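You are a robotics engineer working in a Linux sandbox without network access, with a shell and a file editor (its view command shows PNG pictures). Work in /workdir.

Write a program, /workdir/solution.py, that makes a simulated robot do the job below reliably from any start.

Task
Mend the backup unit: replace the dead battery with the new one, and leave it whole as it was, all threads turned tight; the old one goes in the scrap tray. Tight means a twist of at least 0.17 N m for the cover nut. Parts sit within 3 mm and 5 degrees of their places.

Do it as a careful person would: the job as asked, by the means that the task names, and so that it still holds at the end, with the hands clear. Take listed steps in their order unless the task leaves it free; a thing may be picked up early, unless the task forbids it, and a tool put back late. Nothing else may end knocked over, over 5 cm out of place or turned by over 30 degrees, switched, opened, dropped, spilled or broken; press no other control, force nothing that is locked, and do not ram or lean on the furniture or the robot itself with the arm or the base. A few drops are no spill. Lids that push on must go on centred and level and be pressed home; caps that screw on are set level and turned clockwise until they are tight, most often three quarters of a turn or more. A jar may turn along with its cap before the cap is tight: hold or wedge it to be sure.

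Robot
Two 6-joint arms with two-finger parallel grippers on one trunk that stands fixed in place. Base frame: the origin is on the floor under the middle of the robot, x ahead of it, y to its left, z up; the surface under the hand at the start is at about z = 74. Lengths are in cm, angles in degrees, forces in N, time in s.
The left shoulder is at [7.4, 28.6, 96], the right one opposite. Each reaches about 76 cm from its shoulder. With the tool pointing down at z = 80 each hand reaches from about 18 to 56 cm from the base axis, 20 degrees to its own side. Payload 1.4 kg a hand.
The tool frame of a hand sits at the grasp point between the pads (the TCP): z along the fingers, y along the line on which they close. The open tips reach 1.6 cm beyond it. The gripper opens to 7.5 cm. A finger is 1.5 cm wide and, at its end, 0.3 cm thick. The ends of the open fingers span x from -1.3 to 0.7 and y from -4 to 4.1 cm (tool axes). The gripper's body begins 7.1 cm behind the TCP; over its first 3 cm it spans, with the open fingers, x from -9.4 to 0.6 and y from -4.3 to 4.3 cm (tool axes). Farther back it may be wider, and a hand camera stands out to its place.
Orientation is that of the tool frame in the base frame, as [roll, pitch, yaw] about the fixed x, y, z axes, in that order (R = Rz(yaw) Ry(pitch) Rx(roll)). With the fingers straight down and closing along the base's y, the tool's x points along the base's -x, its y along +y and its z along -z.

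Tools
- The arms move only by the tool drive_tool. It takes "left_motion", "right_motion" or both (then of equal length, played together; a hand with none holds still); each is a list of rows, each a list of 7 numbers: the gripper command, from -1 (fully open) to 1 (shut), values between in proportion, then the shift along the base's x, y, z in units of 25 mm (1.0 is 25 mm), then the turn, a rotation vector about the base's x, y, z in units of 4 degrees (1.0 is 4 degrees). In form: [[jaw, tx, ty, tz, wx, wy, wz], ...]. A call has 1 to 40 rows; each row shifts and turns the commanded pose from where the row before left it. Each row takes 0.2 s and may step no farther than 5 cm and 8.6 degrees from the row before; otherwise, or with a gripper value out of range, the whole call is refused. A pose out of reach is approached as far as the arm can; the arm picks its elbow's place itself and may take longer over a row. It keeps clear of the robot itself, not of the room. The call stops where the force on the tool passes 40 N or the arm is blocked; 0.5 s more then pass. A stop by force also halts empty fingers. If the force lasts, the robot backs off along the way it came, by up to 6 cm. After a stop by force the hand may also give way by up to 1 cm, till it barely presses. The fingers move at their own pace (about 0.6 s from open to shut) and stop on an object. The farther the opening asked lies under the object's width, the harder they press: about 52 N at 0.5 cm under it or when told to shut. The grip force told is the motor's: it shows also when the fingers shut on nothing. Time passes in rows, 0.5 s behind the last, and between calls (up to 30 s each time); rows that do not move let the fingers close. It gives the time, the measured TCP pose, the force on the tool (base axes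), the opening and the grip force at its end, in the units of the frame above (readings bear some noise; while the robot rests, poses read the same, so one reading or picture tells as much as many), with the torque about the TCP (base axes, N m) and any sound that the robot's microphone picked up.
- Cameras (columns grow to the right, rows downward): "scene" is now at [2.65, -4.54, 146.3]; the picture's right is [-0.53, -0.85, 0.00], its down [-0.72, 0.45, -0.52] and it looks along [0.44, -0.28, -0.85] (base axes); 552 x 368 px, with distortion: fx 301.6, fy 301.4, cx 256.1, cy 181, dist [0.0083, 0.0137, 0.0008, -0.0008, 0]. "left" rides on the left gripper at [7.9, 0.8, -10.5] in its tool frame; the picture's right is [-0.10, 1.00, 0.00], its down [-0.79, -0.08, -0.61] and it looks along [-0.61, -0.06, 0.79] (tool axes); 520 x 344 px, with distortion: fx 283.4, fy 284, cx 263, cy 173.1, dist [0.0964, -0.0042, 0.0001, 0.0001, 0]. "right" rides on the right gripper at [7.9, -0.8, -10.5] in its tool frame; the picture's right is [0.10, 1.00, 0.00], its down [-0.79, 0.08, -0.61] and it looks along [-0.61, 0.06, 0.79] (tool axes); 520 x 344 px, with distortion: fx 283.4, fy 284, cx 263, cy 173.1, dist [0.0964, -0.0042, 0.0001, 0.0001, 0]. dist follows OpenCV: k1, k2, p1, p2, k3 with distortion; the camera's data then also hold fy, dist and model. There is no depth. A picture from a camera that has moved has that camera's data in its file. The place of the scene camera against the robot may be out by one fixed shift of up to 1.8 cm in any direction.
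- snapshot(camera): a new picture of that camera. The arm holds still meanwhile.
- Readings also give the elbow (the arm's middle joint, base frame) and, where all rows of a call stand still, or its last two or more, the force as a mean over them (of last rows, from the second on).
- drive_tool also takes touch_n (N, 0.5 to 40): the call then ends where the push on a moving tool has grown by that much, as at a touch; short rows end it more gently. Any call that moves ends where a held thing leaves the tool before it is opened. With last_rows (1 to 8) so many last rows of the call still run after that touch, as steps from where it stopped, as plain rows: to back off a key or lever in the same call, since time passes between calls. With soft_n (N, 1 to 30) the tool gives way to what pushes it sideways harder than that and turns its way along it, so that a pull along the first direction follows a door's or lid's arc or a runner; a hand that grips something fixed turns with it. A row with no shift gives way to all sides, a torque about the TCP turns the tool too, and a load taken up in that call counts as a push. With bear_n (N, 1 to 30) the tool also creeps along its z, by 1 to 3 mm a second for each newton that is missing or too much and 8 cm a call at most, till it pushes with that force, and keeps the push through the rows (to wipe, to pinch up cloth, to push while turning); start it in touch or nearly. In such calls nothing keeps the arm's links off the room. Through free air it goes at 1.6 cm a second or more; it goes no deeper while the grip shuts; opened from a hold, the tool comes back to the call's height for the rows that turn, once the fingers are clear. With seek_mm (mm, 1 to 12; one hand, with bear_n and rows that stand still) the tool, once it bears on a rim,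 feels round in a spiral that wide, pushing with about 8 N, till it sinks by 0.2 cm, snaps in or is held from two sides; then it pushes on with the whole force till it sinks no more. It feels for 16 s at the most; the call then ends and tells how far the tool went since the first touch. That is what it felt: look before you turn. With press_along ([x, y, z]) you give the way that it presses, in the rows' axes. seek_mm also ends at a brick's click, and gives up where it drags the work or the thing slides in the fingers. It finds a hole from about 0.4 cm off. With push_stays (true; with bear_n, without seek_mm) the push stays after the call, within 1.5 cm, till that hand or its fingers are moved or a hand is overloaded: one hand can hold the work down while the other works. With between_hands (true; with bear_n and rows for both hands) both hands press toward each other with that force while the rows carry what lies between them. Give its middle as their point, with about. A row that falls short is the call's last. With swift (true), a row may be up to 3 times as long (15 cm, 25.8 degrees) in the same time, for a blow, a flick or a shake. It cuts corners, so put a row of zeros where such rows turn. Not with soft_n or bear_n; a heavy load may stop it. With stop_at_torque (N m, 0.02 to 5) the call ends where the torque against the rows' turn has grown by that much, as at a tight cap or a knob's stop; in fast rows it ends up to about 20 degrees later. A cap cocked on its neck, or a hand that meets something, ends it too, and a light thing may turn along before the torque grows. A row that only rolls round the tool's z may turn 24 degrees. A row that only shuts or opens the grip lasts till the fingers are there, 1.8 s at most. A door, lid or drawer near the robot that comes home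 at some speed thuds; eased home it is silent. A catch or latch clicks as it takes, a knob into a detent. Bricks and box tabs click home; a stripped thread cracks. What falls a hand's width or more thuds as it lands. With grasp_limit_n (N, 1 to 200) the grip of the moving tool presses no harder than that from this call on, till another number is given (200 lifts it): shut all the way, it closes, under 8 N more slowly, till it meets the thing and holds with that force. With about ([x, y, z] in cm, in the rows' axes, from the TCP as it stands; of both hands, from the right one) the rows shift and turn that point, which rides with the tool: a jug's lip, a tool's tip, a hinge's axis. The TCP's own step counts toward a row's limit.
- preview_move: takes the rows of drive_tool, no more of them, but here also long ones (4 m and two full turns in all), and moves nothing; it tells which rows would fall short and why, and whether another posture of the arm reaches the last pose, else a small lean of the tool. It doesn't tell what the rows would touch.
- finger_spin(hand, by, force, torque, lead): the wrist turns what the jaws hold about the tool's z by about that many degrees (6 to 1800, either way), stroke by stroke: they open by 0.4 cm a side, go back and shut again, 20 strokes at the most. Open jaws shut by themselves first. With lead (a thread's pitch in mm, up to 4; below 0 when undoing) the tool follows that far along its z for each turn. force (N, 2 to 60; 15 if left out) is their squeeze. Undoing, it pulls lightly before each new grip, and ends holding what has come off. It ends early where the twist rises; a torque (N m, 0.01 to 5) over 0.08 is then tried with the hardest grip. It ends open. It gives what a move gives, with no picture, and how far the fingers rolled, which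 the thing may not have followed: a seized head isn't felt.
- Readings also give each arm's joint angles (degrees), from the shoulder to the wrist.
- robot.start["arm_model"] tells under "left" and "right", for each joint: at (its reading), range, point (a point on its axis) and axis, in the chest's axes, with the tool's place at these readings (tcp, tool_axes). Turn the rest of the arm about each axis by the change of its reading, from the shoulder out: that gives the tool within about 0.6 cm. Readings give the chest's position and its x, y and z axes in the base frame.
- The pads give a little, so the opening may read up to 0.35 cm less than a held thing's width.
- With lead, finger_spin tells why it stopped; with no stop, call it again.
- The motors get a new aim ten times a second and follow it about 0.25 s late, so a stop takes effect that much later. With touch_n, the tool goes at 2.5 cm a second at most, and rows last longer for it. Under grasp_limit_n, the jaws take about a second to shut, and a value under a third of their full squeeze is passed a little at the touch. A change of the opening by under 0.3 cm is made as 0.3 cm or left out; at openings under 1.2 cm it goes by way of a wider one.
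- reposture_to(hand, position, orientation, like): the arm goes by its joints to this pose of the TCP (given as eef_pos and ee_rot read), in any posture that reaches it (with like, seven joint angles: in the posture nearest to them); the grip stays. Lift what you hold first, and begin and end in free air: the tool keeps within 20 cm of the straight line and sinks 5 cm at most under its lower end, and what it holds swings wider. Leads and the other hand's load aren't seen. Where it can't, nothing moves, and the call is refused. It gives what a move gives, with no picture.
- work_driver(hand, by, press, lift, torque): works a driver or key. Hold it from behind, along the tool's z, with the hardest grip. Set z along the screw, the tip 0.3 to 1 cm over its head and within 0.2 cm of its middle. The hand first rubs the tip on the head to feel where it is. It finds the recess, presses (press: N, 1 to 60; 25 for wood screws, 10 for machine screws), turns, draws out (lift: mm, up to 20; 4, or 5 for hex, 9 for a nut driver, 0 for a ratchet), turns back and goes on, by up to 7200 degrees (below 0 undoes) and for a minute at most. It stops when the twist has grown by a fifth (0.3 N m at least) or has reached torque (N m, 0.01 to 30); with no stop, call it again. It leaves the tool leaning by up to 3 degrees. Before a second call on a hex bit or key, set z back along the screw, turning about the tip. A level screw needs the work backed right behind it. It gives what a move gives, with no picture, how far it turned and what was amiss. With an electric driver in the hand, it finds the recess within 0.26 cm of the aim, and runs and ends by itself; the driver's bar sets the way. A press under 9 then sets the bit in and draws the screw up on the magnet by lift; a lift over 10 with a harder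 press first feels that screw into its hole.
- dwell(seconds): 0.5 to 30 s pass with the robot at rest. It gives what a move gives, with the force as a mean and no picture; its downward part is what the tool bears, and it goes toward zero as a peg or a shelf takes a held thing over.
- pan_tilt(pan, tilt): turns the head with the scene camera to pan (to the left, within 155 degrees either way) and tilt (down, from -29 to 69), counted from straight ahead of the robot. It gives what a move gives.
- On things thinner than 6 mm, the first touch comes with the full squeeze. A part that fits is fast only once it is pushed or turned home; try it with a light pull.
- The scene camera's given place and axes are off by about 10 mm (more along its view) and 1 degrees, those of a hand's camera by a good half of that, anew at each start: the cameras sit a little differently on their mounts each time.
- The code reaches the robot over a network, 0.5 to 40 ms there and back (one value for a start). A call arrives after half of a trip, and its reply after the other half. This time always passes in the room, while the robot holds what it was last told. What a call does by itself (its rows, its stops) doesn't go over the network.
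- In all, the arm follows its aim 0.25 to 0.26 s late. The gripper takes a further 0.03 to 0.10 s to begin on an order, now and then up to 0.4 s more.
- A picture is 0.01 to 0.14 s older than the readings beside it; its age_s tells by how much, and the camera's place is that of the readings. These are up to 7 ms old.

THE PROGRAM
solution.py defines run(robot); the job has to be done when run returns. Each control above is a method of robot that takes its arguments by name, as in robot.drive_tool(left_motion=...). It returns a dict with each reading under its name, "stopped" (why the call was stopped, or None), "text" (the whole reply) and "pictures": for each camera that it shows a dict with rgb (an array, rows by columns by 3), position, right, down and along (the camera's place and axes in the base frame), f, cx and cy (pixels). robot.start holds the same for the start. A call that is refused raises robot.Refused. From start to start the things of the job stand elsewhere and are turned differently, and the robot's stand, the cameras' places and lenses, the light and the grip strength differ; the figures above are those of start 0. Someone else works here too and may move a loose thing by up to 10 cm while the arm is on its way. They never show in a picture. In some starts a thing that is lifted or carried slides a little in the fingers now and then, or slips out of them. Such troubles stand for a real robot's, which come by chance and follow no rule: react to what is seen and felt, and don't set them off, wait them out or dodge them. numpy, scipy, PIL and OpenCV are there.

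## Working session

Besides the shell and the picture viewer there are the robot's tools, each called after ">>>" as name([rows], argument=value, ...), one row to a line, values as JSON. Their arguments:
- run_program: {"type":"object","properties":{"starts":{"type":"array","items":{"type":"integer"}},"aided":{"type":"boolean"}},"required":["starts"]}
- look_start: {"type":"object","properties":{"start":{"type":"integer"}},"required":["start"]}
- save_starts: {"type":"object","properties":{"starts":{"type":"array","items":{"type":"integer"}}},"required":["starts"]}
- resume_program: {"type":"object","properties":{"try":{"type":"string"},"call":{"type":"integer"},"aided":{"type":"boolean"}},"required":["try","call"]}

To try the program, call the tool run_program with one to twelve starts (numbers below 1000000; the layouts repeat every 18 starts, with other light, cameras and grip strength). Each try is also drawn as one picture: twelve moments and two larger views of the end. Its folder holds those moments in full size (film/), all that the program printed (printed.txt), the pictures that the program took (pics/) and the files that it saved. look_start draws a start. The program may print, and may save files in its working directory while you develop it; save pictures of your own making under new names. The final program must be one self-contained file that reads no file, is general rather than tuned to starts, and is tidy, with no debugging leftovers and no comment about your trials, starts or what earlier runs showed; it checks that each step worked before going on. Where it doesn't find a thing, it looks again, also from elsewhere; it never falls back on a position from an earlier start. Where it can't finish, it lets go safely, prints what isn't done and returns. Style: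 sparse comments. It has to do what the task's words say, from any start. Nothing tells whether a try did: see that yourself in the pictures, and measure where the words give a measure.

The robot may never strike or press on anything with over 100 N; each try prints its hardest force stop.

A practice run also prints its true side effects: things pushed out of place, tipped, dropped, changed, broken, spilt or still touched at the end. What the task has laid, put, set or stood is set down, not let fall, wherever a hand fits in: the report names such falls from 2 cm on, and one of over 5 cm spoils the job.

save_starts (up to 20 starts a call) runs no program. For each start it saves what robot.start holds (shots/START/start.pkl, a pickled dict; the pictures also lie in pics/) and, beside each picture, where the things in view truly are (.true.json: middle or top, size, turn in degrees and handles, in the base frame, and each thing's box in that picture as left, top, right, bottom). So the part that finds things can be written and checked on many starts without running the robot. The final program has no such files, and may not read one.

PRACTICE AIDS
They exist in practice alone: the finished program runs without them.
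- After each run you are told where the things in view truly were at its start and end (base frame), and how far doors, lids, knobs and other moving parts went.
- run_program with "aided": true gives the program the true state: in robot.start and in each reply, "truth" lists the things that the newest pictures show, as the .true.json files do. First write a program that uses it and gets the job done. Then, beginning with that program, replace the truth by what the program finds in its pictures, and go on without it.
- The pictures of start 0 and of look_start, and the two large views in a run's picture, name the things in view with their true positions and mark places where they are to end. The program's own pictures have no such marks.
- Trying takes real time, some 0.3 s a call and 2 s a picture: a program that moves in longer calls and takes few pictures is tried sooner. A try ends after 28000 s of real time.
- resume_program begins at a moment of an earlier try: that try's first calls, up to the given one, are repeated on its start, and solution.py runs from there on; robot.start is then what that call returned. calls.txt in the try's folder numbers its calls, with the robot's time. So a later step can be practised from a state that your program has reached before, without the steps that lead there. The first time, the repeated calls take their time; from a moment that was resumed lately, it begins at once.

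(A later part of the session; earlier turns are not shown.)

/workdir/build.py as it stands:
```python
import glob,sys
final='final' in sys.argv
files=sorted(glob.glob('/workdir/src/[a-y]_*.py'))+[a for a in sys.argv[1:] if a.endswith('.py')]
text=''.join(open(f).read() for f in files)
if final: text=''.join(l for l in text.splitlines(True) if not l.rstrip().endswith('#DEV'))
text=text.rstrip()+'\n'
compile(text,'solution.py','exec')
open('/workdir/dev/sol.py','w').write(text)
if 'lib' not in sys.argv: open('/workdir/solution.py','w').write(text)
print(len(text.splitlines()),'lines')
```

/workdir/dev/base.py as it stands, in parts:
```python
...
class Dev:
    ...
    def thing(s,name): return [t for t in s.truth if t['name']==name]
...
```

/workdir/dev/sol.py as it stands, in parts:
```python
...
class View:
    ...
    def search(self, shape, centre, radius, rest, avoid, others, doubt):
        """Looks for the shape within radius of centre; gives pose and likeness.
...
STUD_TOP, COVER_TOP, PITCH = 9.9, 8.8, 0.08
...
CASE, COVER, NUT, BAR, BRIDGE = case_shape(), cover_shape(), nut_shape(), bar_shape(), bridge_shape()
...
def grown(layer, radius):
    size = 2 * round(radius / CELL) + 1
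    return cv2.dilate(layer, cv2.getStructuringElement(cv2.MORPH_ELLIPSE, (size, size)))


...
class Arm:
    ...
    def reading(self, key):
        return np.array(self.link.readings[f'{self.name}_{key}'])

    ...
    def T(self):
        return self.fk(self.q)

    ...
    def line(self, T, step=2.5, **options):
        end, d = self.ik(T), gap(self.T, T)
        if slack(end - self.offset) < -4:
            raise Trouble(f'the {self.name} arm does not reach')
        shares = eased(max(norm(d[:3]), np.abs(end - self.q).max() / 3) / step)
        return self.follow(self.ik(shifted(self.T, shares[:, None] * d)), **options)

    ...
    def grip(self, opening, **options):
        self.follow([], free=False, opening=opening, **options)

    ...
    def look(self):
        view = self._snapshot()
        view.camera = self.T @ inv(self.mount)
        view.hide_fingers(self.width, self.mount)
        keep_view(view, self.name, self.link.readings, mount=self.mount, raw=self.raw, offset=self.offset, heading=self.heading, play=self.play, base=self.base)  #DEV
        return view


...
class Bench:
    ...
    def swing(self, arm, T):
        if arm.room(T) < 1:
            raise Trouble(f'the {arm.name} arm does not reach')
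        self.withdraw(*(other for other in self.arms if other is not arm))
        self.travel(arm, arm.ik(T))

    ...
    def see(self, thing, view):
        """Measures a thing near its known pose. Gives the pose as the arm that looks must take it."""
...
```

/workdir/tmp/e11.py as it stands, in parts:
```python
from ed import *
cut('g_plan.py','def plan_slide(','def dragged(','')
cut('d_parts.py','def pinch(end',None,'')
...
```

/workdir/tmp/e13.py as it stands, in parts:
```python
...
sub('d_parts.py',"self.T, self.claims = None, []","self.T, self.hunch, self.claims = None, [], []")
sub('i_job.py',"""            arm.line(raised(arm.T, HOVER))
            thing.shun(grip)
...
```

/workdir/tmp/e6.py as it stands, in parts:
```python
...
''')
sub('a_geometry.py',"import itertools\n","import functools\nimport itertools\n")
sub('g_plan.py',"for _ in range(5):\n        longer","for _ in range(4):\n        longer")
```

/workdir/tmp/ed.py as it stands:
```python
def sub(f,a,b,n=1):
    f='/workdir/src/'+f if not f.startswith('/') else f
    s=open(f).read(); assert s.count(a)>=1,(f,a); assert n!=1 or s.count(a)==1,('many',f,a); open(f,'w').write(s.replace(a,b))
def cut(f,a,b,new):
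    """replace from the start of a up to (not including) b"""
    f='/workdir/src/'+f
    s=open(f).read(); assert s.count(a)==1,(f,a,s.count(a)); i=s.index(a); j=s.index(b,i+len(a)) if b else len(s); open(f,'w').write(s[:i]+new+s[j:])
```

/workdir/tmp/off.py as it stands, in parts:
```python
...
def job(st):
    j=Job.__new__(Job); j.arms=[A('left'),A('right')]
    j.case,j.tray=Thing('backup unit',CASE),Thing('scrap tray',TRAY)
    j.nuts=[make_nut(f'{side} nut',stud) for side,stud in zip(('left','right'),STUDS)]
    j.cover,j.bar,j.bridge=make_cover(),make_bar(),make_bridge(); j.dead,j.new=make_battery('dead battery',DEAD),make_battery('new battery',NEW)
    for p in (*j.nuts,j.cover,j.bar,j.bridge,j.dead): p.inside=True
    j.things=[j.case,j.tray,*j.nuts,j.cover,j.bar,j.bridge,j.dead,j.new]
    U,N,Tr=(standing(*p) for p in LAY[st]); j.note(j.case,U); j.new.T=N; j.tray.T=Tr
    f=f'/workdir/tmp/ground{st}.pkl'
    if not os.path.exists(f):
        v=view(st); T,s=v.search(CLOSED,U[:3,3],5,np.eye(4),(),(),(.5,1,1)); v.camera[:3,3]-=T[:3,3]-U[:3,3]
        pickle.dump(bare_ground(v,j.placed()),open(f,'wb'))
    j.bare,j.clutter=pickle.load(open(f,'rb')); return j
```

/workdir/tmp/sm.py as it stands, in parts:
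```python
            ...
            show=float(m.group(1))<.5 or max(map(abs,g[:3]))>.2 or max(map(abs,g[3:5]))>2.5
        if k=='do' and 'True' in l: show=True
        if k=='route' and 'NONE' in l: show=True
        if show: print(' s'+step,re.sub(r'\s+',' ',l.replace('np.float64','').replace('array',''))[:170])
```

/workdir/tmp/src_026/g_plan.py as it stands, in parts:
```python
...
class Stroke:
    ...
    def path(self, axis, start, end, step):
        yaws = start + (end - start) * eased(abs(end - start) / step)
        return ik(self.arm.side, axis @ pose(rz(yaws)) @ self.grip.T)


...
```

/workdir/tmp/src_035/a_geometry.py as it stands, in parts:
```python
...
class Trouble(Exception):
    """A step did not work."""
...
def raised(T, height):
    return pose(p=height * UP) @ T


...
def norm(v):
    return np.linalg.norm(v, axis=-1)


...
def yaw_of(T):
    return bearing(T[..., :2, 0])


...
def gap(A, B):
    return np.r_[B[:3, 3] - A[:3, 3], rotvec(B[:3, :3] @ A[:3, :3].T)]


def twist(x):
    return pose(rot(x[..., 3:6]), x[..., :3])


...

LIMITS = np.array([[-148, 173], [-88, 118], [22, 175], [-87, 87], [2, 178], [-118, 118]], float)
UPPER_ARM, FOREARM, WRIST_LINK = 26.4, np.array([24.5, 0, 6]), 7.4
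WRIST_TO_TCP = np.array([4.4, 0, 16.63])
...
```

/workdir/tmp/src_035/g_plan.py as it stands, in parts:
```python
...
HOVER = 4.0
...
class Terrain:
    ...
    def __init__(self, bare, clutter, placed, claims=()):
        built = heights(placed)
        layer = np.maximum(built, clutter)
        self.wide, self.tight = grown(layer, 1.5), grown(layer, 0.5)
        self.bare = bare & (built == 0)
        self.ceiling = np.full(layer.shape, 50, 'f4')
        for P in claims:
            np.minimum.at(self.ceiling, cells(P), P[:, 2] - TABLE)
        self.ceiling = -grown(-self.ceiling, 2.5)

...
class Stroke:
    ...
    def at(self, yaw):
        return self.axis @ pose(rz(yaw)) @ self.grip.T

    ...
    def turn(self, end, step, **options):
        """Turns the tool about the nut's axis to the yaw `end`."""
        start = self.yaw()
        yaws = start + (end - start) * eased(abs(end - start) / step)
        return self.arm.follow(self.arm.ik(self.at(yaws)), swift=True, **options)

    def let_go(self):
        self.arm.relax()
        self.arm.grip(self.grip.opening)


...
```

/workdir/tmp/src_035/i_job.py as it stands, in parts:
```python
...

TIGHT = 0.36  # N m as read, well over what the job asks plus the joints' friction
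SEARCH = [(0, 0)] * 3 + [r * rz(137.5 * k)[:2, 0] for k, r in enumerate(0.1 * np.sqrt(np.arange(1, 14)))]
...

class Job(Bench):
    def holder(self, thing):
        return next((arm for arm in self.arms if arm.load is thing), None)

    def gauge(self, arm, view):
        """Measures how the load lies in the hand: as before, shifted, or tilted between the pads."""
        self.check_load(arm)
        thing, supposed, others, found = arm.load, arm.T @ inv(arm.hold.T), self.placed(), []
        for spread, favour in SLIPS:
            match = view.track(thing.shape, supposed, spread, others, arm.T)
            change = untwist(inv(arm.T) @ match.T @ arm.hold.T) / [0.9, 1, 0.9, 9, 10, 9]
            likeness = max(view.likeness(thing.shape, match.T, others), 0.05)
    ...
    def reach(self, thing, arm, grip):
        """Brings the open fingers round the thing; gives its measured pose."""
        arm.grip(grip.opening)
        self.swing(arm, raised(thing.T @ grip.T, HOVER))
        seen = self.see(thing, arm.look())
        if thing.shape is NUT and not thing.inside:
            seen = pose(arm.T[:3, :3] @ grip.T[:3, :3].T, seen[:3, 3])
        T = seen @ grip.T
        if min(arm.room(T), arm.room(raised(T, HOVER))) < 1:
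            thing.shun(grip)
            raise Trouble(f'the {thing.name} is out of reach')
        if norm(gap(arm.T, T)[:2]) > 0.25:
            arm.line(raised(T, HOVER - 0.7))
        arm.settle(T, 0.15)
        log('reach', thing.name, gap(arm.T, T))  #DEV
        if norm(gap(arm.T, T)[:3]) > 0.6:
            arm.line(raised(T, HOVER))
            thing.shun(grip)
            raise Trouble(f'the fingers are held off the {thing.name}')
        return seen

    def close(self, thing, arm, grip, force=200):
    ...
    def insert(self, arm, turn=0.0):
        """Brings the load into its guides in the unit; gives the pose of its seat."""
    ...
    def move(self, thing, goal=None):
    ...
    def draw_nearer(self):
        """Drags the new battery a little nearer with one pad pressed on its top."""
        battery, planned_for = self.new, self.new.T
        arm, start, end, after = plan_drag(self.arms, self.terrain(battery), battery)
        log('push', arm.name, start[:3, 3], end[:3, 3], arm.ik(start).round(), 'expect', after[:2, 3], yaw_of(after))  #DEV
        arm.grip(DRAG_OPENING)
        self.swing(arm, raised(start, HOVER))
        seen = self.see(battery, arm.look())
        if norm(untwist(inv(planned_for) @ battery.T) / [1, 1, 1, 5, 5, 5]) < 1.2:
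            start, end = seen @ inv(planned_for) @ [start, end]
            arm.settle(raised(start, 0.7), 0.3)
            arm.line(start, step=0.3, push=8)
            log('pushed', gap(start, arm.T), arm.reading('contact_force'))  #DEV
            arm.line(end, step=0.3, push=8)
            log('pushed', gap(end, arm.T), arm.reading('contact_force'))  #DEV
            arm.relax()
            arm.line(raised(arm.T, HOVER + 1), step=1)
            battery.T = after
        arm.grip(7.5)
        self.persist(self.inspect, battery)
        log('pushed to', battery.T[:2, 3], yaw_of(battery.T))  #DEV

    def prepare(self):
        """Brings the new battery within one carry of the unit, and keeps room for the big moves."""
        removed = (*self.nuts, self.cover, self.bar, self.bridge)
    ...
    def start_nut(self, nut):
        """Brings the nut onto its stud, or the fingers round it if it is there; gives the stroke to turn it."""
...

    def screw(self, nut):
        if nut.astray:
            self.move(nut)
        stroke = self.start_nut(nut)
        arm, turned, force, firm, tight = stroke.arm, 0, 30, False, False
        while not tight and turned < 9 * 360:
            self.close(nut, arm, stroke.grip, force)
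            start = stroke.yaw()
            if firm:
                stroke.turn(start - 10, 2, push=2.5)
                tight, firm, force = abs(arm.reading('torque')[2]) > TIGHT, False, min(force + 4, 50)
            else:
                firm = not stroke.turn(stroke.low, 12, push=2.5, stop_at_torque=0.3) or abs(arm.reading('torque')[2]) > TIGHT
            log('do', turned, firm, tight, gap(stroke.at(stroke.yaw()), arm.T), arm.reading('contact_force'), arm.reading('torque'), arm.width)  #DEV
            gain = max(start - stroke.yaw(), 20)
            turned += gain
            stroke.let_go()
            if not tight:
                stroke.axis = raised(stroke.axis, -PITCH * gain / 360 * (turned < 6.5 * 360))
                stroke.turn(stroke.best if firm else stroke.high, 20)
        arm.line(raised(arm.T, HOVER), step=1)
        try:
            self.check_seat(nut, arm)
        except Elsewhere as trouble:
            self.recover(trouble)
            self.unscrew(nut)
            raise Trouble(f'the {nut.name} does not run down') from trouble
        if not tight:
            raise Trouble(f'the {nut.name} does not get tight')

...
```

```bash
cd /workdir && grep -E " do | stair|closed|dwell|stroke|STOPPED" runs/038_start72/log.txt | sed 's/  */ /g' | cut -c1-110
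```

```text
423 716 stroke right 38 -220 -125 -170
442 741 do 49.74 True [ 0.03 -0.04 0.13]
447 750 do 144.21 True [ 0.07 -0.06 0.09]
452 760 do 239.08 True [ 0.07 -0.15 0.11]
457 769 do 333.63 True [ 0.08 -0.05 0.1 ]
462 777 do 428.22 True [-0.21 -0.09 0.04]
467 786 do 522.93 True [0.07 0. 0.13]
472 795 do 617.80 True [0.02 0.02 0.06]
477 804 do 712.66 True [ 0.05 -0.11 0.12]
482 813 do 807.34 True [ 0. -0.09 0.11]
487 823 do 901.71 True [-0.11 0.09 0.06]
492 832 do 996.32 True [0.04 0.01 0.12]
497 841 do 1091.18 True [ 0.03 -0.13 0.12]
502 850 do 1185.75 True [ 0.13 -0.03 0.16]
507 859 do 1280.74 True [0.05 0.15 0.09]
512 868 do 1375.45 True [-0.09 0. 0.14]
517 878 do 1470.03 True [-0.05 0.08 0.09]
522 886 do 1564.52 True [ 0.14 -0.1 0.14]
527 895 do 1659.40 True [-0.03 -0.04 0.08]
532 904 do 1754.08 True [-0.07 -0.09 0.07]
537 913 do 1848.63 True [0.1 0.09 0.09]
542 922 do 1943.26 True [-0.14 -0.03 0.08]
547 931 do 2038.23 True [-0.01 -0.11 0.01]
552 939 do 2133.06 True [-0.05 -0.05 0.05]
557 949 do 2227.07 True [ 0.1 -0.17 0.34]
562 956 STOPPED stopped in row 4 (right hand): the torque grew by the amount asked; the commanded pose is now 
562 956 do 2245.24 False [ 0.02 -0.23 -0.26]
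566 961 closed 30 30.0 2.14 [0.28 0.07 0.1 ]
567 962 stair 3 1.30 [0.2 0.21 0.45] [6.3 1.9 1.7] 2.14
568 964 stair 6 4.20 [0.03 0.12 0.4 ] [6.4 2. 1.9] 2.18
569 965 stair 9 6.70 [0.23 0.19 0.45] [7.3 0.4 2.9] 2.18
570 967 stair 12 9.70 [0.17 0.16 0.51] [8. 0.4 2.9] 2.18
571 968 stair 15 12.70 [ 0.01 -0.04 0.47] [6.2 3.6 1.3] 2.18
572 970 stair 18 15.50 [0.11 0.12 0.58] [7.1 1.9 3.1] 2.18
573 972 stair 21 18.60 [0.03 0.03 0.53] [7.1 1.9 1.4] 2.21
574 973 stair 24 21.70 [-0.06 0.15 0.55] [ 6.4 2.1 -0.1] 2.21
575 974 stair 27 25.10 [-0.03 0.09 0.44] [4.4 0.4 1.4] 2.24
576 976 stair 30 27.90 [ 0.13 -0.21 0.37] [ 1.8 -0.2 0.6] 2.27
577 978 stair 33 31.00 [ 0.14 -0.17 0.39] [-4.6 -5. 2.3] 2.27
578 980 stair 36 34.20 [-0.13 0.01 0.32] [-1.3 -2.3 2.7] 2.30
579 981 stair 39 37.10 [-0.02 -0.09 0.31] [-4.9 -3.6 0.9] 2.30
580 983 stair 42 40.30 [ 0. -0.09 0.25] [-5.7 -3.8 1.9] 2.30
581 985 after dwell [ 0.06 -0.16 0.26]
585 989 closed 50 52.5 2.27 [-0.03 -0.36 -0.08]
586 990 stair 3 1.40 [-0.1 -0.13 0.21] [6.8 2.3 1.9] 2.24
587 992 stair 6 4.60 [-0.09 0.01 0.29] [10.7 4.7 0.1] 2.21
588 994 stair 9 7.60 [-0.18 -0.06 0.14] [6.2 2.2 3.3] 2.18
589 995 stair 12 11.00 [-0.19 -0.13 0.15] [7.7 3.8 2. ] 2.14
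590 996 stair 15 12.70 [ 0.05 -0.39 0.39] [-3.7 -2.4 -0.5] 2.14
591 998 stair 18 15.10 [ 0.05 -0.34 0.46] [2. 0.4 0.8] 2.11
592 1000 stair 21 17.60 [-0.13 0.3 0.62] [6.1 0.8 2.7] 2.11
593 1002 after dwell [-0.11 0. 0.41]
597 1006 closed 200 52.0 2.27 [-0.09 0.07 -0.04]
598 1008 stair 3 1.50 [0.06 0.04 0.4 ] [11.5 2.6 1.8] 2.27
599 1009 stair 6 4.20 [-0.07 -0.12 0.32] [ 1.8 -0.4 1.3] 2.24
600 1010 stair 9 7.70 [-0.07 0.04 0.2 ] [6.9 3. 0.9] 2.21
601 1012 stair 12 11.00 [-0.18 -0.07 0.23] [8.3 4.8 1.6] 2.18
602 1013 stair 15 14.20 [-0.19 -0.04 0.15] [6.2 3.2 2. ] 2.18
603 1015 stair 18 15.90 [ 0.1 -0.24 0.5 ] [-3.6 -3. 0.5] 2.14
604 1016 stair 21 18.10 [ 0.09 -0.25 0.56] [5.2 1.3 1.5] 2.11
605 1018 stair 24 20.60 [-0.04 -0.06 0.62] [4.3 1. 1.4] 2.11
606 1020 after dwell [ 0.02 -0.13 0.47]
610 1024 stroke right 15 -275 -60 -170
625 1048 do 104.55 True [-0.09 0.21 0.1 ]
630 1060 do 318.78 True [ 0.05 -0.15 0.13]
635 1072 do 533.31 True [ 0.02 -0.05 0.06]
640 1086 do 748.01 True [-0.04 0.21 0.11]
645 1098 do 962.61 True [ 0.04 -0.02 0.09]
650 1111 do 1177.26 True [ 0.02 -0.18 0.09]
655 1124 do 1392.05 True [-0.08 0.12 0.07]
660 1138 do 1606.83 True [0.03 0.22 0.08]
665 1151 do 1821.17 True [-0.09 0.28 0.09]
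670 1164 do 2036.04 True [ 0.1 -0.09 0.04]
675 1176 STOPPED stopped in row 16 (right hand): the torque grew by the amount asked; the commanded pose is no
675 1176 do 2205.94 False [ 0.02 -0.14 -0.12]
679 1182 closed 30 30.8 2.18 [-0.26 -0.11 0.09]
680 1183 stair 3 0.60 [0.14 0.22 0.5 ] [5.7 0.6 1.6] 2.18
681 1185 stair 6 3.50 [-0.07 -0.03 0.54] [ 0.5 -0.2 0.9] 2.18
682 1186 stair 9 6.30 [-0.02 0.07 0.49] [4.2 1.1 2.5] 2.18
683 1188 stair 12 9.20 [0.04 0.1 0.51] [3.4 1.4 1.7] 2.18
684 1189 stair 15 11.80 [-0.1 0.15 0.48] [4.7 0.7 0.5] 2.18
685 1191 stair 18 15.30 [0.14 0.19 0.46] [4.8 0.7 2.3] 2.21
686 1192 stair 21 18.30 [-0.11 0.2 0.46] [3.9 2.5 2.4] 2.24
687 1195 stair 24 21.40 [-0.12 -0.02 0.38] [5.1 2.9 1.3] 2.27
688 1196 stair 27 24.80 [ 0.02 -0.12 0.38] [-3. -1.9 1.6] 2.27
689 1198 stair 30 27.90 [ 0.05 -0.06 0.35] [-4.4 -3.5 2.7] 2.30
690 1199 stair 33 31.10 [ 0.03 -0.06 0.32] [-3.1 -3.4 2. ] 2.30
691 1201 stair 36 34.20 [-0.05 -0.02 0.29] [4.3 1.6 0.3] 2.30
692 1202 stair 39 37.80 [ 0.06 -0.01 0.3 ] [3. 1.8 0. ] 2.27
693 1204 stair 42 41.00 [ 0.09 -0.08 0.23] [-3.4 -2.5 2.1] 2.27
694 1206 after dwell [-0.04 0.02 0.13]
698 1210 closed 50 51.5 2.21 [-0.1 -0.19 -0.09]
699 1212 stair 3 2.30 [ 0.01 -0.02 0.11] [ 1.9 3.1 -0.1] 2.18
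700 1213 stair 6 5.20 [ 0.02 -0.21 0.16] [-1.5 -1.6 1.1] 2.18
701 1214 stair 9 6.90 [0.13 0.14 0.35] [ 2.3 -0.6 2.7] 2.14
702 1216 stair 12 8.80 [-0.1 0.04 0.55] [4.3 1.5 3.1] 2.14
703 1218 stair 15 11.50 [0.11 0.17 0.56] [3.7 1.3 1.8] 2.14
704 1220 stair 18 14.50 [ 0.1 -0.05 0.6 ] [4.5 0.8 1.4] 2.14
705 1221 stair 21 17.10 [-0.15 0.33 0.5 ] [7.7 4.7 1.5] 2.14
706 1223 stair 24 19.70 [-0.11 -0.05 0.68] [-0.4 -0.8 3.9] 2.14
707 1225 after dwell [0.01 0.1 0.54]
711 1229 closed 200 51.9 2.27 [ 0.07 -0.08 -0.04]
712 1230 stair 3 0.80 [-0.22 0.06 0.34] [2. 3. 1.1] 2.27
713 1232 stair 6 4.10 [0. 0.16 0.4 ] [-0.3 -0.9 -0.1] 2.27
714 1234 stair 9 7.40 [-0.14 -0.01 0.34] [1.8 2.3 2.9] 2.24
715 1235 stair 12 11.10 [-0.07 0.01 0.2 ] [3.4 2.3 2.1] 2.21
716 1236 stair 15 14.50 [-0.1 0.15 0.16] [8.3 4.5 2.1] 2.18
717 1238 stair 18 16.50 [-0.05 -0.12 0.26] [2.7 2.6 6.5] 2.14
718 1239 stair 21 18.40 [-0.01 -0.2 0.43] [-1.9 -0.9 3.9] 2.14
719 1241 stair 24 20.70 [0.32 0.13 0.53] [ 2.3 -0.2 -1. ] 2.11
720 1242 stair 27 22.80 [0.24 0.23 0.76] [ 1.2 -2.7 -0.5] 2.11
721 1245 after dwell [0.14 0.08 0.54]
```

```bash
cd /workdir && grep -E "push|route new|TROUBLE" runs/036_start71/log.txt | sed 's/np.float64//g; s/  */ /g' | cut -c1-170 | head -60; grep -c . runs/036_start71/log.txt;  grep -E " push " runs/03[4-6]*/log.txt | wc -l; grep -E "pushed to| push " runs/03[4-6]*/log.txt | sed 's/np.float64//g; s/  */ /g; s/runs.//; s/log.txt//' | cut -c1-150 | head -70
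```

```text
46 89 route new battery NONE
46 89 route new battery NONE
46 89 push right [66.06 -6.97 78.27] [59.23 -5.45 78.27] [ 31. 73. 58. -1. 117. -69.] expect [65.37 -6.59] 151.28
51 99 pushed [-0.1 -0.07 0.08 -0.29 -0.31 -0.43] [-11.3 -5.9 11.9]
52 105 pushed [-0.34 -0.92 -1.43 -0.11 1.78 -0.59] [8.3 1.8 0.1]
57 113 pushed to [72.06 -8.21] 148.55
57 113 route new battery NONE
57 113 route new battery NONE
57 113 push right [65.97 -6.95 78.27] [59.11 -5.56 78.27] [ 31. 72. 60. -2. 116. -70.] expect [65.28 -6.59] 152.37
62 122 pushed [ 0.05 0.13 0.25 0.08 -0.02 -0.42] [-3.6 -1.9 9.7]
63 128 pushed [-0.14 -0.9 -1.4 0.15 1.5 -0.52] [7.4 0.9 1.7]
68 136 pushed to [71.9 -8.25] 148.68
68 136 route new battery NONE
68 136 route new battery NONE
68 136 push right [65.81 -7. 78.27] [58.95 -5.63 78.27] [ 31. 71. 61. -3. 115. -70.] expect [65.11 -6.64] 152.50
73 146 pushed [-0.18 -0.09 0.08 -0.82 -0.2 -0.85] [-10.2 -5.5 11.6]
74 152 pushed [-0.06 -0.99 -1.48 0.1 1.5 -0.62] [ 4.9 -1.1 3.3]
79 159 pushed to [71.97 -8.19] 148.45
79 159 route new battery NONE
79 159 route new battery NONE
79 159 push right [65.89 -6.92 78.27] [59.03 -5.52 78.27] [ 31. 72. 60. -2. 116. -70.] expect [65.19 -6.56] 152.27
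84 168 pushed [-0.05 -0.08 0.14 -0.34 -0.33 -0.54] [-8.1 -3.8 12.2]
85 174 pushed [-0.05 -0.83 -1.4 -0.01 1.35 -0.41] [11. 3.7 -1.4]
90 182 pushed to [71.25 -8.15] 149.59
90 182 route new battery NONE
90 182 route new battery NONE
90 182 push right [65.14 -7. 78.27] [59.1 -3.45 78.27] [ 31. 69. 65. -5. 115. -71.] expect [65.06 -4.99] 143.20
95 191 pushed [ 0.16 0.15 -0. 0.26 -0.46 -0.06] [-2.7 -0.4 7.9]
96 196 pushed [ 0.62 -1.18 -0.31 -0.16 -0.51 -1.36] [6.8 1.2 2.7]
101 205 pushed to [66.11 -6.72] 148.78
101 205 route new battery l x3.0 yaw180 lean48 ->(54,42,120) c14.9 ; l x0.0 yaw-0 lean10 ->(50,19,-72) c14.9
121 243 route new battery l x0.0 yaw-0 lean10 ->(50,19,-72) c3.1
356 675 route new battery l x0.0 yaw-0 lean10 ->(50,19,-72) c3.2
505
20
034_start34/:44 80 push right [59.73 -3.72 78.27] [55.85 2.1 78.27] [ 37. 60. 84. -15. 117. -69.] expect [60.29 -0.92] -72.49
034_start34/:55 104 pushed to [61.97 -3.48] -71.97
034_start39/:46 81 push right [ 68. -16.64 78.27] [ 64.74 -15.12 78.27] [ 24. 68. 67. -3. 120. -65.] expect [ 68.96 -12.49] -104.89
034_start39/:57 101 pushed to [ 69.33 -13.63] -100.26
034_start39/:57 101 push right [ 65.47 -16.13 78.27] [ 61.87 -16.11 78.27] [ 26. 66. 70. -1. 126. -59.] expect [ 66.7 -14.18] -117.64
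034_start39/:68 120 pushed to [ 67.42 -14.26] -114.49
034_start50/:46 85 push right [69.8 -5.21 78.27] [66.24 -5.74 78.27] [ 29. 75. 53. -2. 107. -78.] expect [70.75 -2.19] -108.95
034_start50/:57 108 pushed to [71.66 -2.15] -106.12
034_start50/:57 108 push right [67.29 -5.56 78.27] [63.72 -5.18 78.27] [ 31. 71. 62. -5. 112. -74.] expect [68.98 -2.43] -123.50
034_start50/:68 128 pushed to [69.87 -2.7 ] -119.35
035_start53/:46 85 push right [66.25 -7.4 78.27] [60.35 -3.64 78.27] [ 28. 68. 69. -10. 107. -77.] expect [66.23 -4.94] 141.12
035_start53/:57 109 pushed to [66.84 -6.61] 147.91
035_start57/:46 86 push right [ 68.04 -16.69 78.27] [ 64.77 -15.18 78.27] [ 24. 68. 68. -3. 120. -65.] expect [ 68.97 -12.54] -104.63
035_start57/:58 107 pushed to [ 69.36 -13.69] -100.91
035_start57/:58 107 push right [ 65.46 -16.14 78.27] [ 61.86 -16.08 78.27] [ 26. 66. 70. -0. 126. -58.] expect [ 66.71 -14.2 ] -118.30
035_start57/:69 126 pushed to [ 67.79 -14.18] -113.66
035_start57/:72 132 push right [ 64.11 -16. 78.27] [ 61.07 -14.07 78.27] [ 27. 64. 73. -0. 128. -56.] expect [ 66.5 -12.92] -132.17
035_start57/:83 152 pushed to [ 66.48 -13.79] -127.37
036_start61/:49 93 push left [68.81 14.61 78.74] [65.59 16.23 78.74] [ 6. 69. 59. 10. 75. 75.] expect [71.15 13.05] -44.47
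036_start61/:60 115 pushed to [74.48 11.24] -47.09
036_start61/:60 115 push left [70.19 15.67 78.74] [67.74 18.3 78.74] [ 5. 73. 50. 14. 74. 74.] expect [72.24 14.01] -43.32
036_start61/:71 136 pushed to [73.23 12.21] -44.34
036_start67/:47 97 push right [63.72 -3.18 78.27] [60.37 -4.5 78.27] [ 35. 67. 69. -6. 117. -68.] expect [65.76 -2.02] -126.69
036_start67/:59 124 pushed to [67.54 -0.91] -123.10
036_start68/:46 85 push right [70.09 -5.05 78.27] [66.54 -5.64 78.27] [ 29. 75. 53. -2. 106. -78.] expect [70.99 -2.02] -108.10
036_start68/:57 108 pushed to [71.7 -1.96] -106.22
036_start68/:57 108 push right [67.33 -5.36 78.27] [63.75 -4.97 78.27] [ 31. 71. 62. -5. 112. -73.] expect [69.02 -2.23] -123.61
036_start68/:68 128 pushed to [69.83 -2.71] -119.68
036_start70/:44 80 push right [59.74 -3.85 78.27] [55.87 1.99 78.27] [ 37. 60. 84. -14. 117. -69.] expect [60.31 -1.05] -72.65
036_start70/:55 103 pushed to [61.8 -3.15] -70.00
036_start71/:46 89 push right [66.06 -6.97 78.27] [59.23 -5.45 78.27] [ 31. 73. 58. -1. 117. -69.] expect [65.37 -6.59] 151.28
036_start71/:57 113 pushed to [72.06 -8.21] 148.55
036_start71/:57 113 push right [65.97 -6.95 78.27] [59.11 -5.56 78.27] [ 31. 72. 60. -2. 116. -70.] expect [65.28 -6.59] 152.37
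036_start71/:68 136 pushed to [71.9 -8.25] 148.68
036_start71/:68 136 push right [65.81 -7. 78.27] [58.95 -5.63 78.27] [ 31. 71. 61. -3. 115. -70.] expect [65.11 -6.64] 152.50
036_start71/:79 159 pushed to [71.97 -8.19] 148.45
036_start71/:79 159 push right [65.89 -6.92 78.27] [59.03 -5.52 78.27] [ 31. 72. 60. -2. 116. -70.] expect [65.19 -6.56] 152.27
036_start71/:90 182 pushed to [71.25 -8.15] 149.59
036_start71/:90 182 push right [65.14 -7. 78.27] [59.1 -3.45 78.27] [ 31. 69. 65. -5. 115. -71.] expect [65.06 -4.99] 143.20
036_start71/:101 205 pushed to [66.11 -6.72] 148.78
```

```bash
cd /workdir && grep -B4 -A3 SHORT runs/03[2-6]*/log.txt | sed 's/np.float64//g; s/  */ /g; s/runs.//; s/log.txt//' | cut -c1-170 | head -70; python - <<'E'
import glob,re,numpy as np
Q=[]
for f in glob.glob('/workdir/runs/03[2-6]*/log.txt'):
    for l in open(f):
        if ' travel ' in l:
            g=re.findall(r'\[(.*?)\]',l); q=[float(x) for x in g[0].split()]; m=[float(x) for x in g[1].split()]
            if q[0]>52: Q.append((q,max(map(abs,m)),l.split()[3]))
for q,m,a in sorted(Q)[-45:]: print(a,q,m)
E
```

```text
034_start35/-26 53 travel left 0 0 [-73. -10. 122. 58. 90. 2.] miss [-0.08 -0.16 0.27 -0.3 -0.01 -0.01]
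034_start35/-27 53 snap 5 left
034_start35/-27 53 spot scrap tray 0.25 (array([28.63, 56.12, 74.4 ]), (-1.0)) err None
034_start35/-28 56 travel left 0 0 [-55. -5. 92. 75. 90. 0.] miss [ 0.04 0.06 0.01 -0.19 -0.02 -0.21]
034_start35/:29 63 SHORT [-5.12 -0.71 -1.63 1.37 2.64 4.53]
034_start35/-30 63 travel right 0 0 [ 47. 10. 129. 39. 40. -87.] miss [-5.25 -0.71 -1.62 1.36 2.64 4.55]
034_start35/:31 64 SHORT [-5.01 -0.6 -1.62 1.36 2.53 4.16]
034_start35/-32 65 travel right 0 0 [ 47. 10. 129. 39. 40. -87.] miss [-5.05 -0.64 -1.61 1.32 2.59 4.34]
034_start35/:33 66 SHORT [-4.95 -0.64 -1.59 1.32 2.54 4.34]
034_start35/-34 66 travel right 0 0 [ 47. 10. 129. 39. 40. -87.] miss [-4.99 -0.62 -1.63 1.38 2.58 4.31]
034_start35/-34 66 TROUBLE the right arm is held up
034_start35/-36 67 snap 6 scene
--
036_start72/-280 503 gauge clamp bar fit 0.66 218 in tool [-0.23 0. -0.04 0.17 0.18 0.28] width 5.50 [127.97 110.9 110.79]
036_start72/-281 507 travel left 1 5 [ 67. 44. 88. 22. 108. 33.] miss [ 0.11 -1.94 0.48 0.15 -0.03 -0.27]
036_start72/-282 507 snap 33 left
036_start72/-282 507 gauge clamp bar fit 0.68 218 in tool [ 0. -0.01 -0.01 -0.23 -0.17 -0.09] width 5.50 [141.14 122.75 123.55]
036_start72/:283 509 SHORT [ 0.15 -5.7 -0.91 5.37 0.23 -0.03]
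036_start72/-285 511 put clamp bar 0.20 [-0.1 -0.11 5.25 -0.9 -0.72 -0.23] [-1.1 3.4 -0.2]
036_start72/:286 512 SHORT [ 0.26 -3.96 -5.97 7.81 0.3 -0.07]
036_start72/-287 513 TROUBLE something lies under the clamp bar
036_start72/-287 513 route clamp bar l x-0.0 yaw90 lean32 ->(62,18,-135) c3.6
036_start72/-288 517 travel left 2 4 [ 9. 60. 59. 35. 71. -31.] miss [-0.09 0.19 0.27 0.14 0.05 -0.1 ]
left [53.0, 55.0, 60.0, 45.0, 112.0, 46.0] 0.56
left [53.0, 64.0, 48.0, 32.0, 107.0, 22.0] 1.03
left [54.0, 54.0, 62.0, 44.0, 113.0, 46.0] 0.61
left [58.0, 62.0, 49.0, 43.0, 122.0, 47.0] 1.2
left [59.0, 62.0, 50.0, 41.0, 119.0, 44.0] 0.66
left [67.0, 44.0, 88.0, 22.0, 108.0, 33.0] 1.94
```

```bash
cd /workdir && cat > tmp/e40.py <<'E'
import sys; sys.path.insert(0,'/workdir/tmp')
from ed import *
sub('g_plan.py', """        self.wide, self.tight = grown(layer, 1.5), grown(layer, 0.5)
""", """        self.wide, self.tight = grown(layer, 1.5), grown(np.where(layer > 0, layer, -0.7), 0.5)
""")
sub('a_geometry.py', """LIMITS = np.array([[-148, 173], [-88, 118], [22, 175], [-87, 87], [2, 178], [-118, 118]], float)
""", """# The first joint's range is cut short where the upper arm would come up against the trunk.
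LIMITS = np.array([[-148, 68], [-88, 118], [22, 175], [-87, 87], [2, 178], [-118, 118]], float)
""")
sub('i_job.py', """        arm.grip(grip.opening)
        self.swing(arm, raised(thing.T @ grip.T, HOVER))
        seen = self.see(thing, arm.look())
        if thing.shape is NUT""", """        planned_for = thing.T
        arm.grip(grip.opening)
        self.swing(arm, raised(planned_for @ grip.T, HOVER))
        seen = self.see(thing, arm.look())
        if norm(gap(planned_for, seen)[:2]) > 2:
            raise Trouble(f'the {thing.name} has moved')
        if thing.shape is NUT""")
sub('i_job.py', """            arm.line(start, step=0.3, push=8)
""", """            arm.line(start, step=0.3, push=self.drag_force)
""")
sub('i_job.py', """            arm.line(end, step=0.3, push=8)
""", """            arm.line(end, step=0.3, push=self.drag_force)
""")
sub('i_job.py', """        log('pushed to', battery.T[:2, 3], yaw_of(battery.T))  #DEV
""", """        log('pushed to', battery.T[:2, 3], yaw_of(battery.T))  #DEV
        if norm(gap(planned_for, battery.T)[:2]) < norm(gap(planned_for, after)[:2]) / 3:
            self.drag_force = min(self.drag_force + 3, 17)
""")
sub('i_job.py', """class Job(Bench):
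    def holder""", """class Job(Bench):
    drag_force = 8

    def holder""")
sub('i_job.py', "TIGHT = 0.36 ", "TIGHT = 0.4 ")
cut('i_job.py', "    def screw(self, nut):", "        arm.line(raised(arm.T, HOVER), step=1)\n        try:", '''    def wrench(self, nut, stroke):
        """Turns a nut that has stopped on in small steps; tells whether it bears the full twist."""
        arm, start = stroke.arm, np.clip(stroke.best + 20, stroke.low + 40, stroke.high)
        stroke.turn(start, 20)
        self.close(nut, arm, stroke.grip, 38)
        for yaw in start - np.arange(3, 46, 3):
            stroke.turn(yaw, 2, push=2.5)
            log('wrench', start - yaw, start - stroke.yaw(), arm.reading('torque'), arm.width)  #DEV
            tight = arm.reading('torque')[2] > TIGHT
            if tight:
                break
        stroke.let_go()
        return tight

    def screw(self, nut):
        if nut.astray:
            self.move(nut)
        stroke = self.start_nut(nut)
        arm, turned = stroke.arm, 0
        while turned < 9 * 360:
            self.close(nut, arm, stroke.grip, 30)
            start = stroke.yaw()
            stopped = not stroke.turn(stroke.low, 12, push=2.5, stop_at_torque=0.3) or arm.reading('torque')[2] > 0.3
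            log('do', turned, stopped, False, gap(stroke.at(stroke.yaw()), arm.T), arm.reading('contact_force'), arm.reading('torque'), arm.width)  #DEV
            gain = start - stroke.yaw()
            turned += gain + 150 * stopped
            stroke.let_go()
            stroke.axis = raised(stroke.axis, -PITCH * gain / 360 * (turned < 6.5 * 360))
            if tight := stopped and self.wrench(nut, stroke):
                break
            stroke.turn(stroke.high, 20)
''')
E
python tmp/e40.py && python build.py && sed -n '/def wrench/,/def stand_down/p' src/i_job.py
```

```text
2040 lines
    def wrench(self, nut, stroke):
        """Turns a nut that has stopped on in small steps; tells whether it bears the full twist."""
        arm, start = stroke.arm, np.clip(stroke.best + 20, stroke.low + 40, stroke.high)
        stroke.turn(start, 20)
        self.close(nut, arm, stroke.grip, 38)
        for yaw in start - np.arange(3, 46, 3):
            stroke.turn(yaw, 2, push=2.5)
            log('wrench', start - yaw, start - stroke.yaw(), arm.reading('torque'), arm.width)  #DEV
            tight = arm.reading('torque')[2] > TIGHT
            if tight:
                break
        stroke.let_go()
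        return tight

    def screw(self, nut):
        if nut.astray:
            self.move(nut)
        stroke = self.start_nut(nut)
        arm, turned = stroke.arm, 0
        while turned < 9 * 360:
            self.close(nut, arm, stroke.grip, 30)
            start = stroke.yaw()
            stopped = not stroke.turn(stroke.low, 12, push=2.5, stop_at_torque=0.3) or arm.reading('torque')[2] > 0.3
            log('do', turned, stopped, False, gap(stroke.at(stroke.yaw()), arm.T), arm.reading('contact_force'), arm.reading('torque'), arm.width)  #DEV
            gain = start - stroke.yaw()
            turned += gain + 150 * stopped
            stroke.let_go()
            stroke.axis = raised(stroke.axis, -PITCH * gain / 360 * (turned < 6.5 * 360))
            if tight := stopped and self.wrench(nut, stroke):
                break
            stroke.turn(stroke.high, 20)
        arm.line(raised(arm.T, HOVER), step=1)
        try:
            self.check_seat(nut, arm)
        except Elsewhere as trouble:
            self.recover(trouble)
            self.unscrew(nut)
            raise Trouble(f'the {nut.name} does not run down') from trouble
        if not tight:
            raise Trouble(f'the {nut.name} does not get tight')

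    def stand_down(self):
```

```bash
cd /workdir && cat > tmp/e41.py <<'E'
import sys; sys.path.insert(0,'/workdir/tmp')
from ed import *
sub('i_job.py', """        arm, turned = stroke.arm, 0
        while turned < 9 * 360:
""", """        arm, turned, stops, tight = stroke.arm, 0, 0, False
        while not tight and turned < 9 * 360 and stops < 6:
""")
sub('i_job.py', """            gain = start - stroke.yaw()
            turned += gain + 150 * stopped
""", """            gain = max(start - stroke.yaw(), 20)
            turned, stops = turned + gain, stops + stopped
""")
sub('i_job.py', """            if tight := stopped and self.wrench(nut, stroke):
                break
            stroke.turn(stroke.high, 20)
""", """            tight = stopped and self.wrench(nut, stroke)
            if not tight:
                stroke.turn(stroke.high, 20)
""")
sub('i_job.py', "Turns a nut that has stopped on in small steps; tells whether it bears the full twist.", "Gives a nut that has run down small further turns; tells whether it bears the full twist.")
sub('/workdir/tmp/sm.py', "        if k=='do' and 'True' in l: show=True\n", "        if k=='do' and 'True' in l: show=True\n        if k=='wrench' and float(re.search(r'\\[(.*?)\\]',l).group(1).split()[2])>.4: show=True\n")
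E
python tmp/e41.py && python build.py
```

```text
2040 lines
```

>>> resume_program(try="036_start68", call=86, aided=true)

```text
start 68: the program ran to its end; ended at 1125 s after 576 calls; force stops 0; side effects: none; picture: runs/039_start68/film.png
truly, at the start (base frame, cm): backup unit case middle [55.3, 17.8, 78.9], turned -112.0 degrees; new battery middle [73.0, -1.5, 76.8], turned -92.0 degrees; backup unit cover middle [55.3, 17.8, 81.5], turned -112.0 degrees; cover nut middle [55.1, 25.6, 83.6], turned -112.0 degrees; cover nut middle [49.7, 12.3, 83.6], turned -112.0 degrees; scrap tray top [63.1, -17.1, 74.4], turned -88.0 degrees
truly, at the end (base frame, cm): backup unit case middle [55.2, 17.7, 78.9], turned -112.0 degrees; backup unit cover middle [55.1, 17.7, 81.5], turned -112.0 degrees; cover nut middle [55.1, 25.6, 83.6], turned 167.0 degrees; cover nut middle [49.7, 12.2, 83.6], turned -147.0 degrees; dead battery middle [61.1, -16.2, 77.2], turned 151.0 degrees; scrap tray top [63.1, -17.1, 74.4], turned -88.0 degrees
The battery is replaced and the unit is closed.
```

```bash
cd /workdir && python tmp/sm.py 039_ && python build.py final && grep -n "DEV\|hooks\|log(\|keep" solution.py | head; python -m pyflakes solution.py 2>&1 | head; cp solution.py tmp/final_040.py; rm -rf tmp/src_040; cp -r src tmp/src_040
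```

```text
## 039_start68
 s 86 154 restored /workdir/runs/036_start68/ck_02.pkl
 s3 262 467 route right nut NONE
 s8 362 610 gauge new battery fit 0.48 103 in tool [-0.01 -0.01 0.05 0.25 -0.61 -0.38] width 4.30 [43.12 29.48 17.23]
 s8 364 612 gauge new battery fit 0.32 96 in tool [-0.03 -0.02 0.05 -0.15 -0.15 0.02] width 4.30 [15.67 13.81 13.96]
 s9 394 652 rubbed [ 0. -0.04 0.24 -0.08 0.28 -0.21] [ 8. -2.1 0. ]
 s11 440 712 gauge cover fit 0.90 280 in tool [ 0.46 -0. 0.52 -0.18 -0.89 -0.02] width 6.36 [233.63 201.63 202.1 ]
 s12 551 919 do 2086.05 True False [-0.12 0.08 0.15 0.39 0.31 0.01] [ 2.5 -0.3 2.6] [ 0.16 -0.24 -0.04] 2.16
 s12 557 926 wrench 6 3.57 [ 0.06 -0.11 0.44] 2.16
 s13 579 954 rubbed [ 0.03 -0. 0.52 -0.01 -0.14 0.11] [ 3.3 -0.6 -2.5]
 s13 651 1109 do 2084.81 True False [ 0.03 -0.3 -0. 0.02 -0.11 0.01] [ 6.2 -2.3 2.8] [ 0.01 0.15 -0.2 ] 2.14
 s13 657 1117 wrench 6 3.14 [0.16 0.01 0.42] 2.28
1987 lines
332:        self.smooth, self.log = cv2.GaussianBlur(rgb, (0, 0), 0.7), np.log(rgb + 15)
367:        keep = (f0 != f1) & (np.abs(np.minimum(d0, d1) - distance) < room)
368:        keep &= own | (np.abs(np.maximum(d0, d1) - distance) < room)
369:        keep &= (f0 % 3 != f1 % 3) | (np.abs(d0 - d1) > 0.3) | (c0 != c1).any(1)
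372:            hue, open_air = inner - inner.mean(1, keepdims=True), np.isnan(outer[:, 0])
380:        along, R = E[keep, 3:6] @ R.T, frame[:3, :3]
381:        return Outline(apply(inv(frame), P[keep]), along @ R, N[keep] @ R, unit(step[keep]), weight[keep])
576:    return np.log(np.where(np.isnan(colour), [120, 140, 125], colour) + 15).astype('f4')
798:    # Paper looks like the bench: keep only wide stretches, and keep off the rim of what lies behind them.
1063:    """What a hand that moves one thing has to keep clear of, and where the thing may be put."""
python3.13: No module named pyflakes
```

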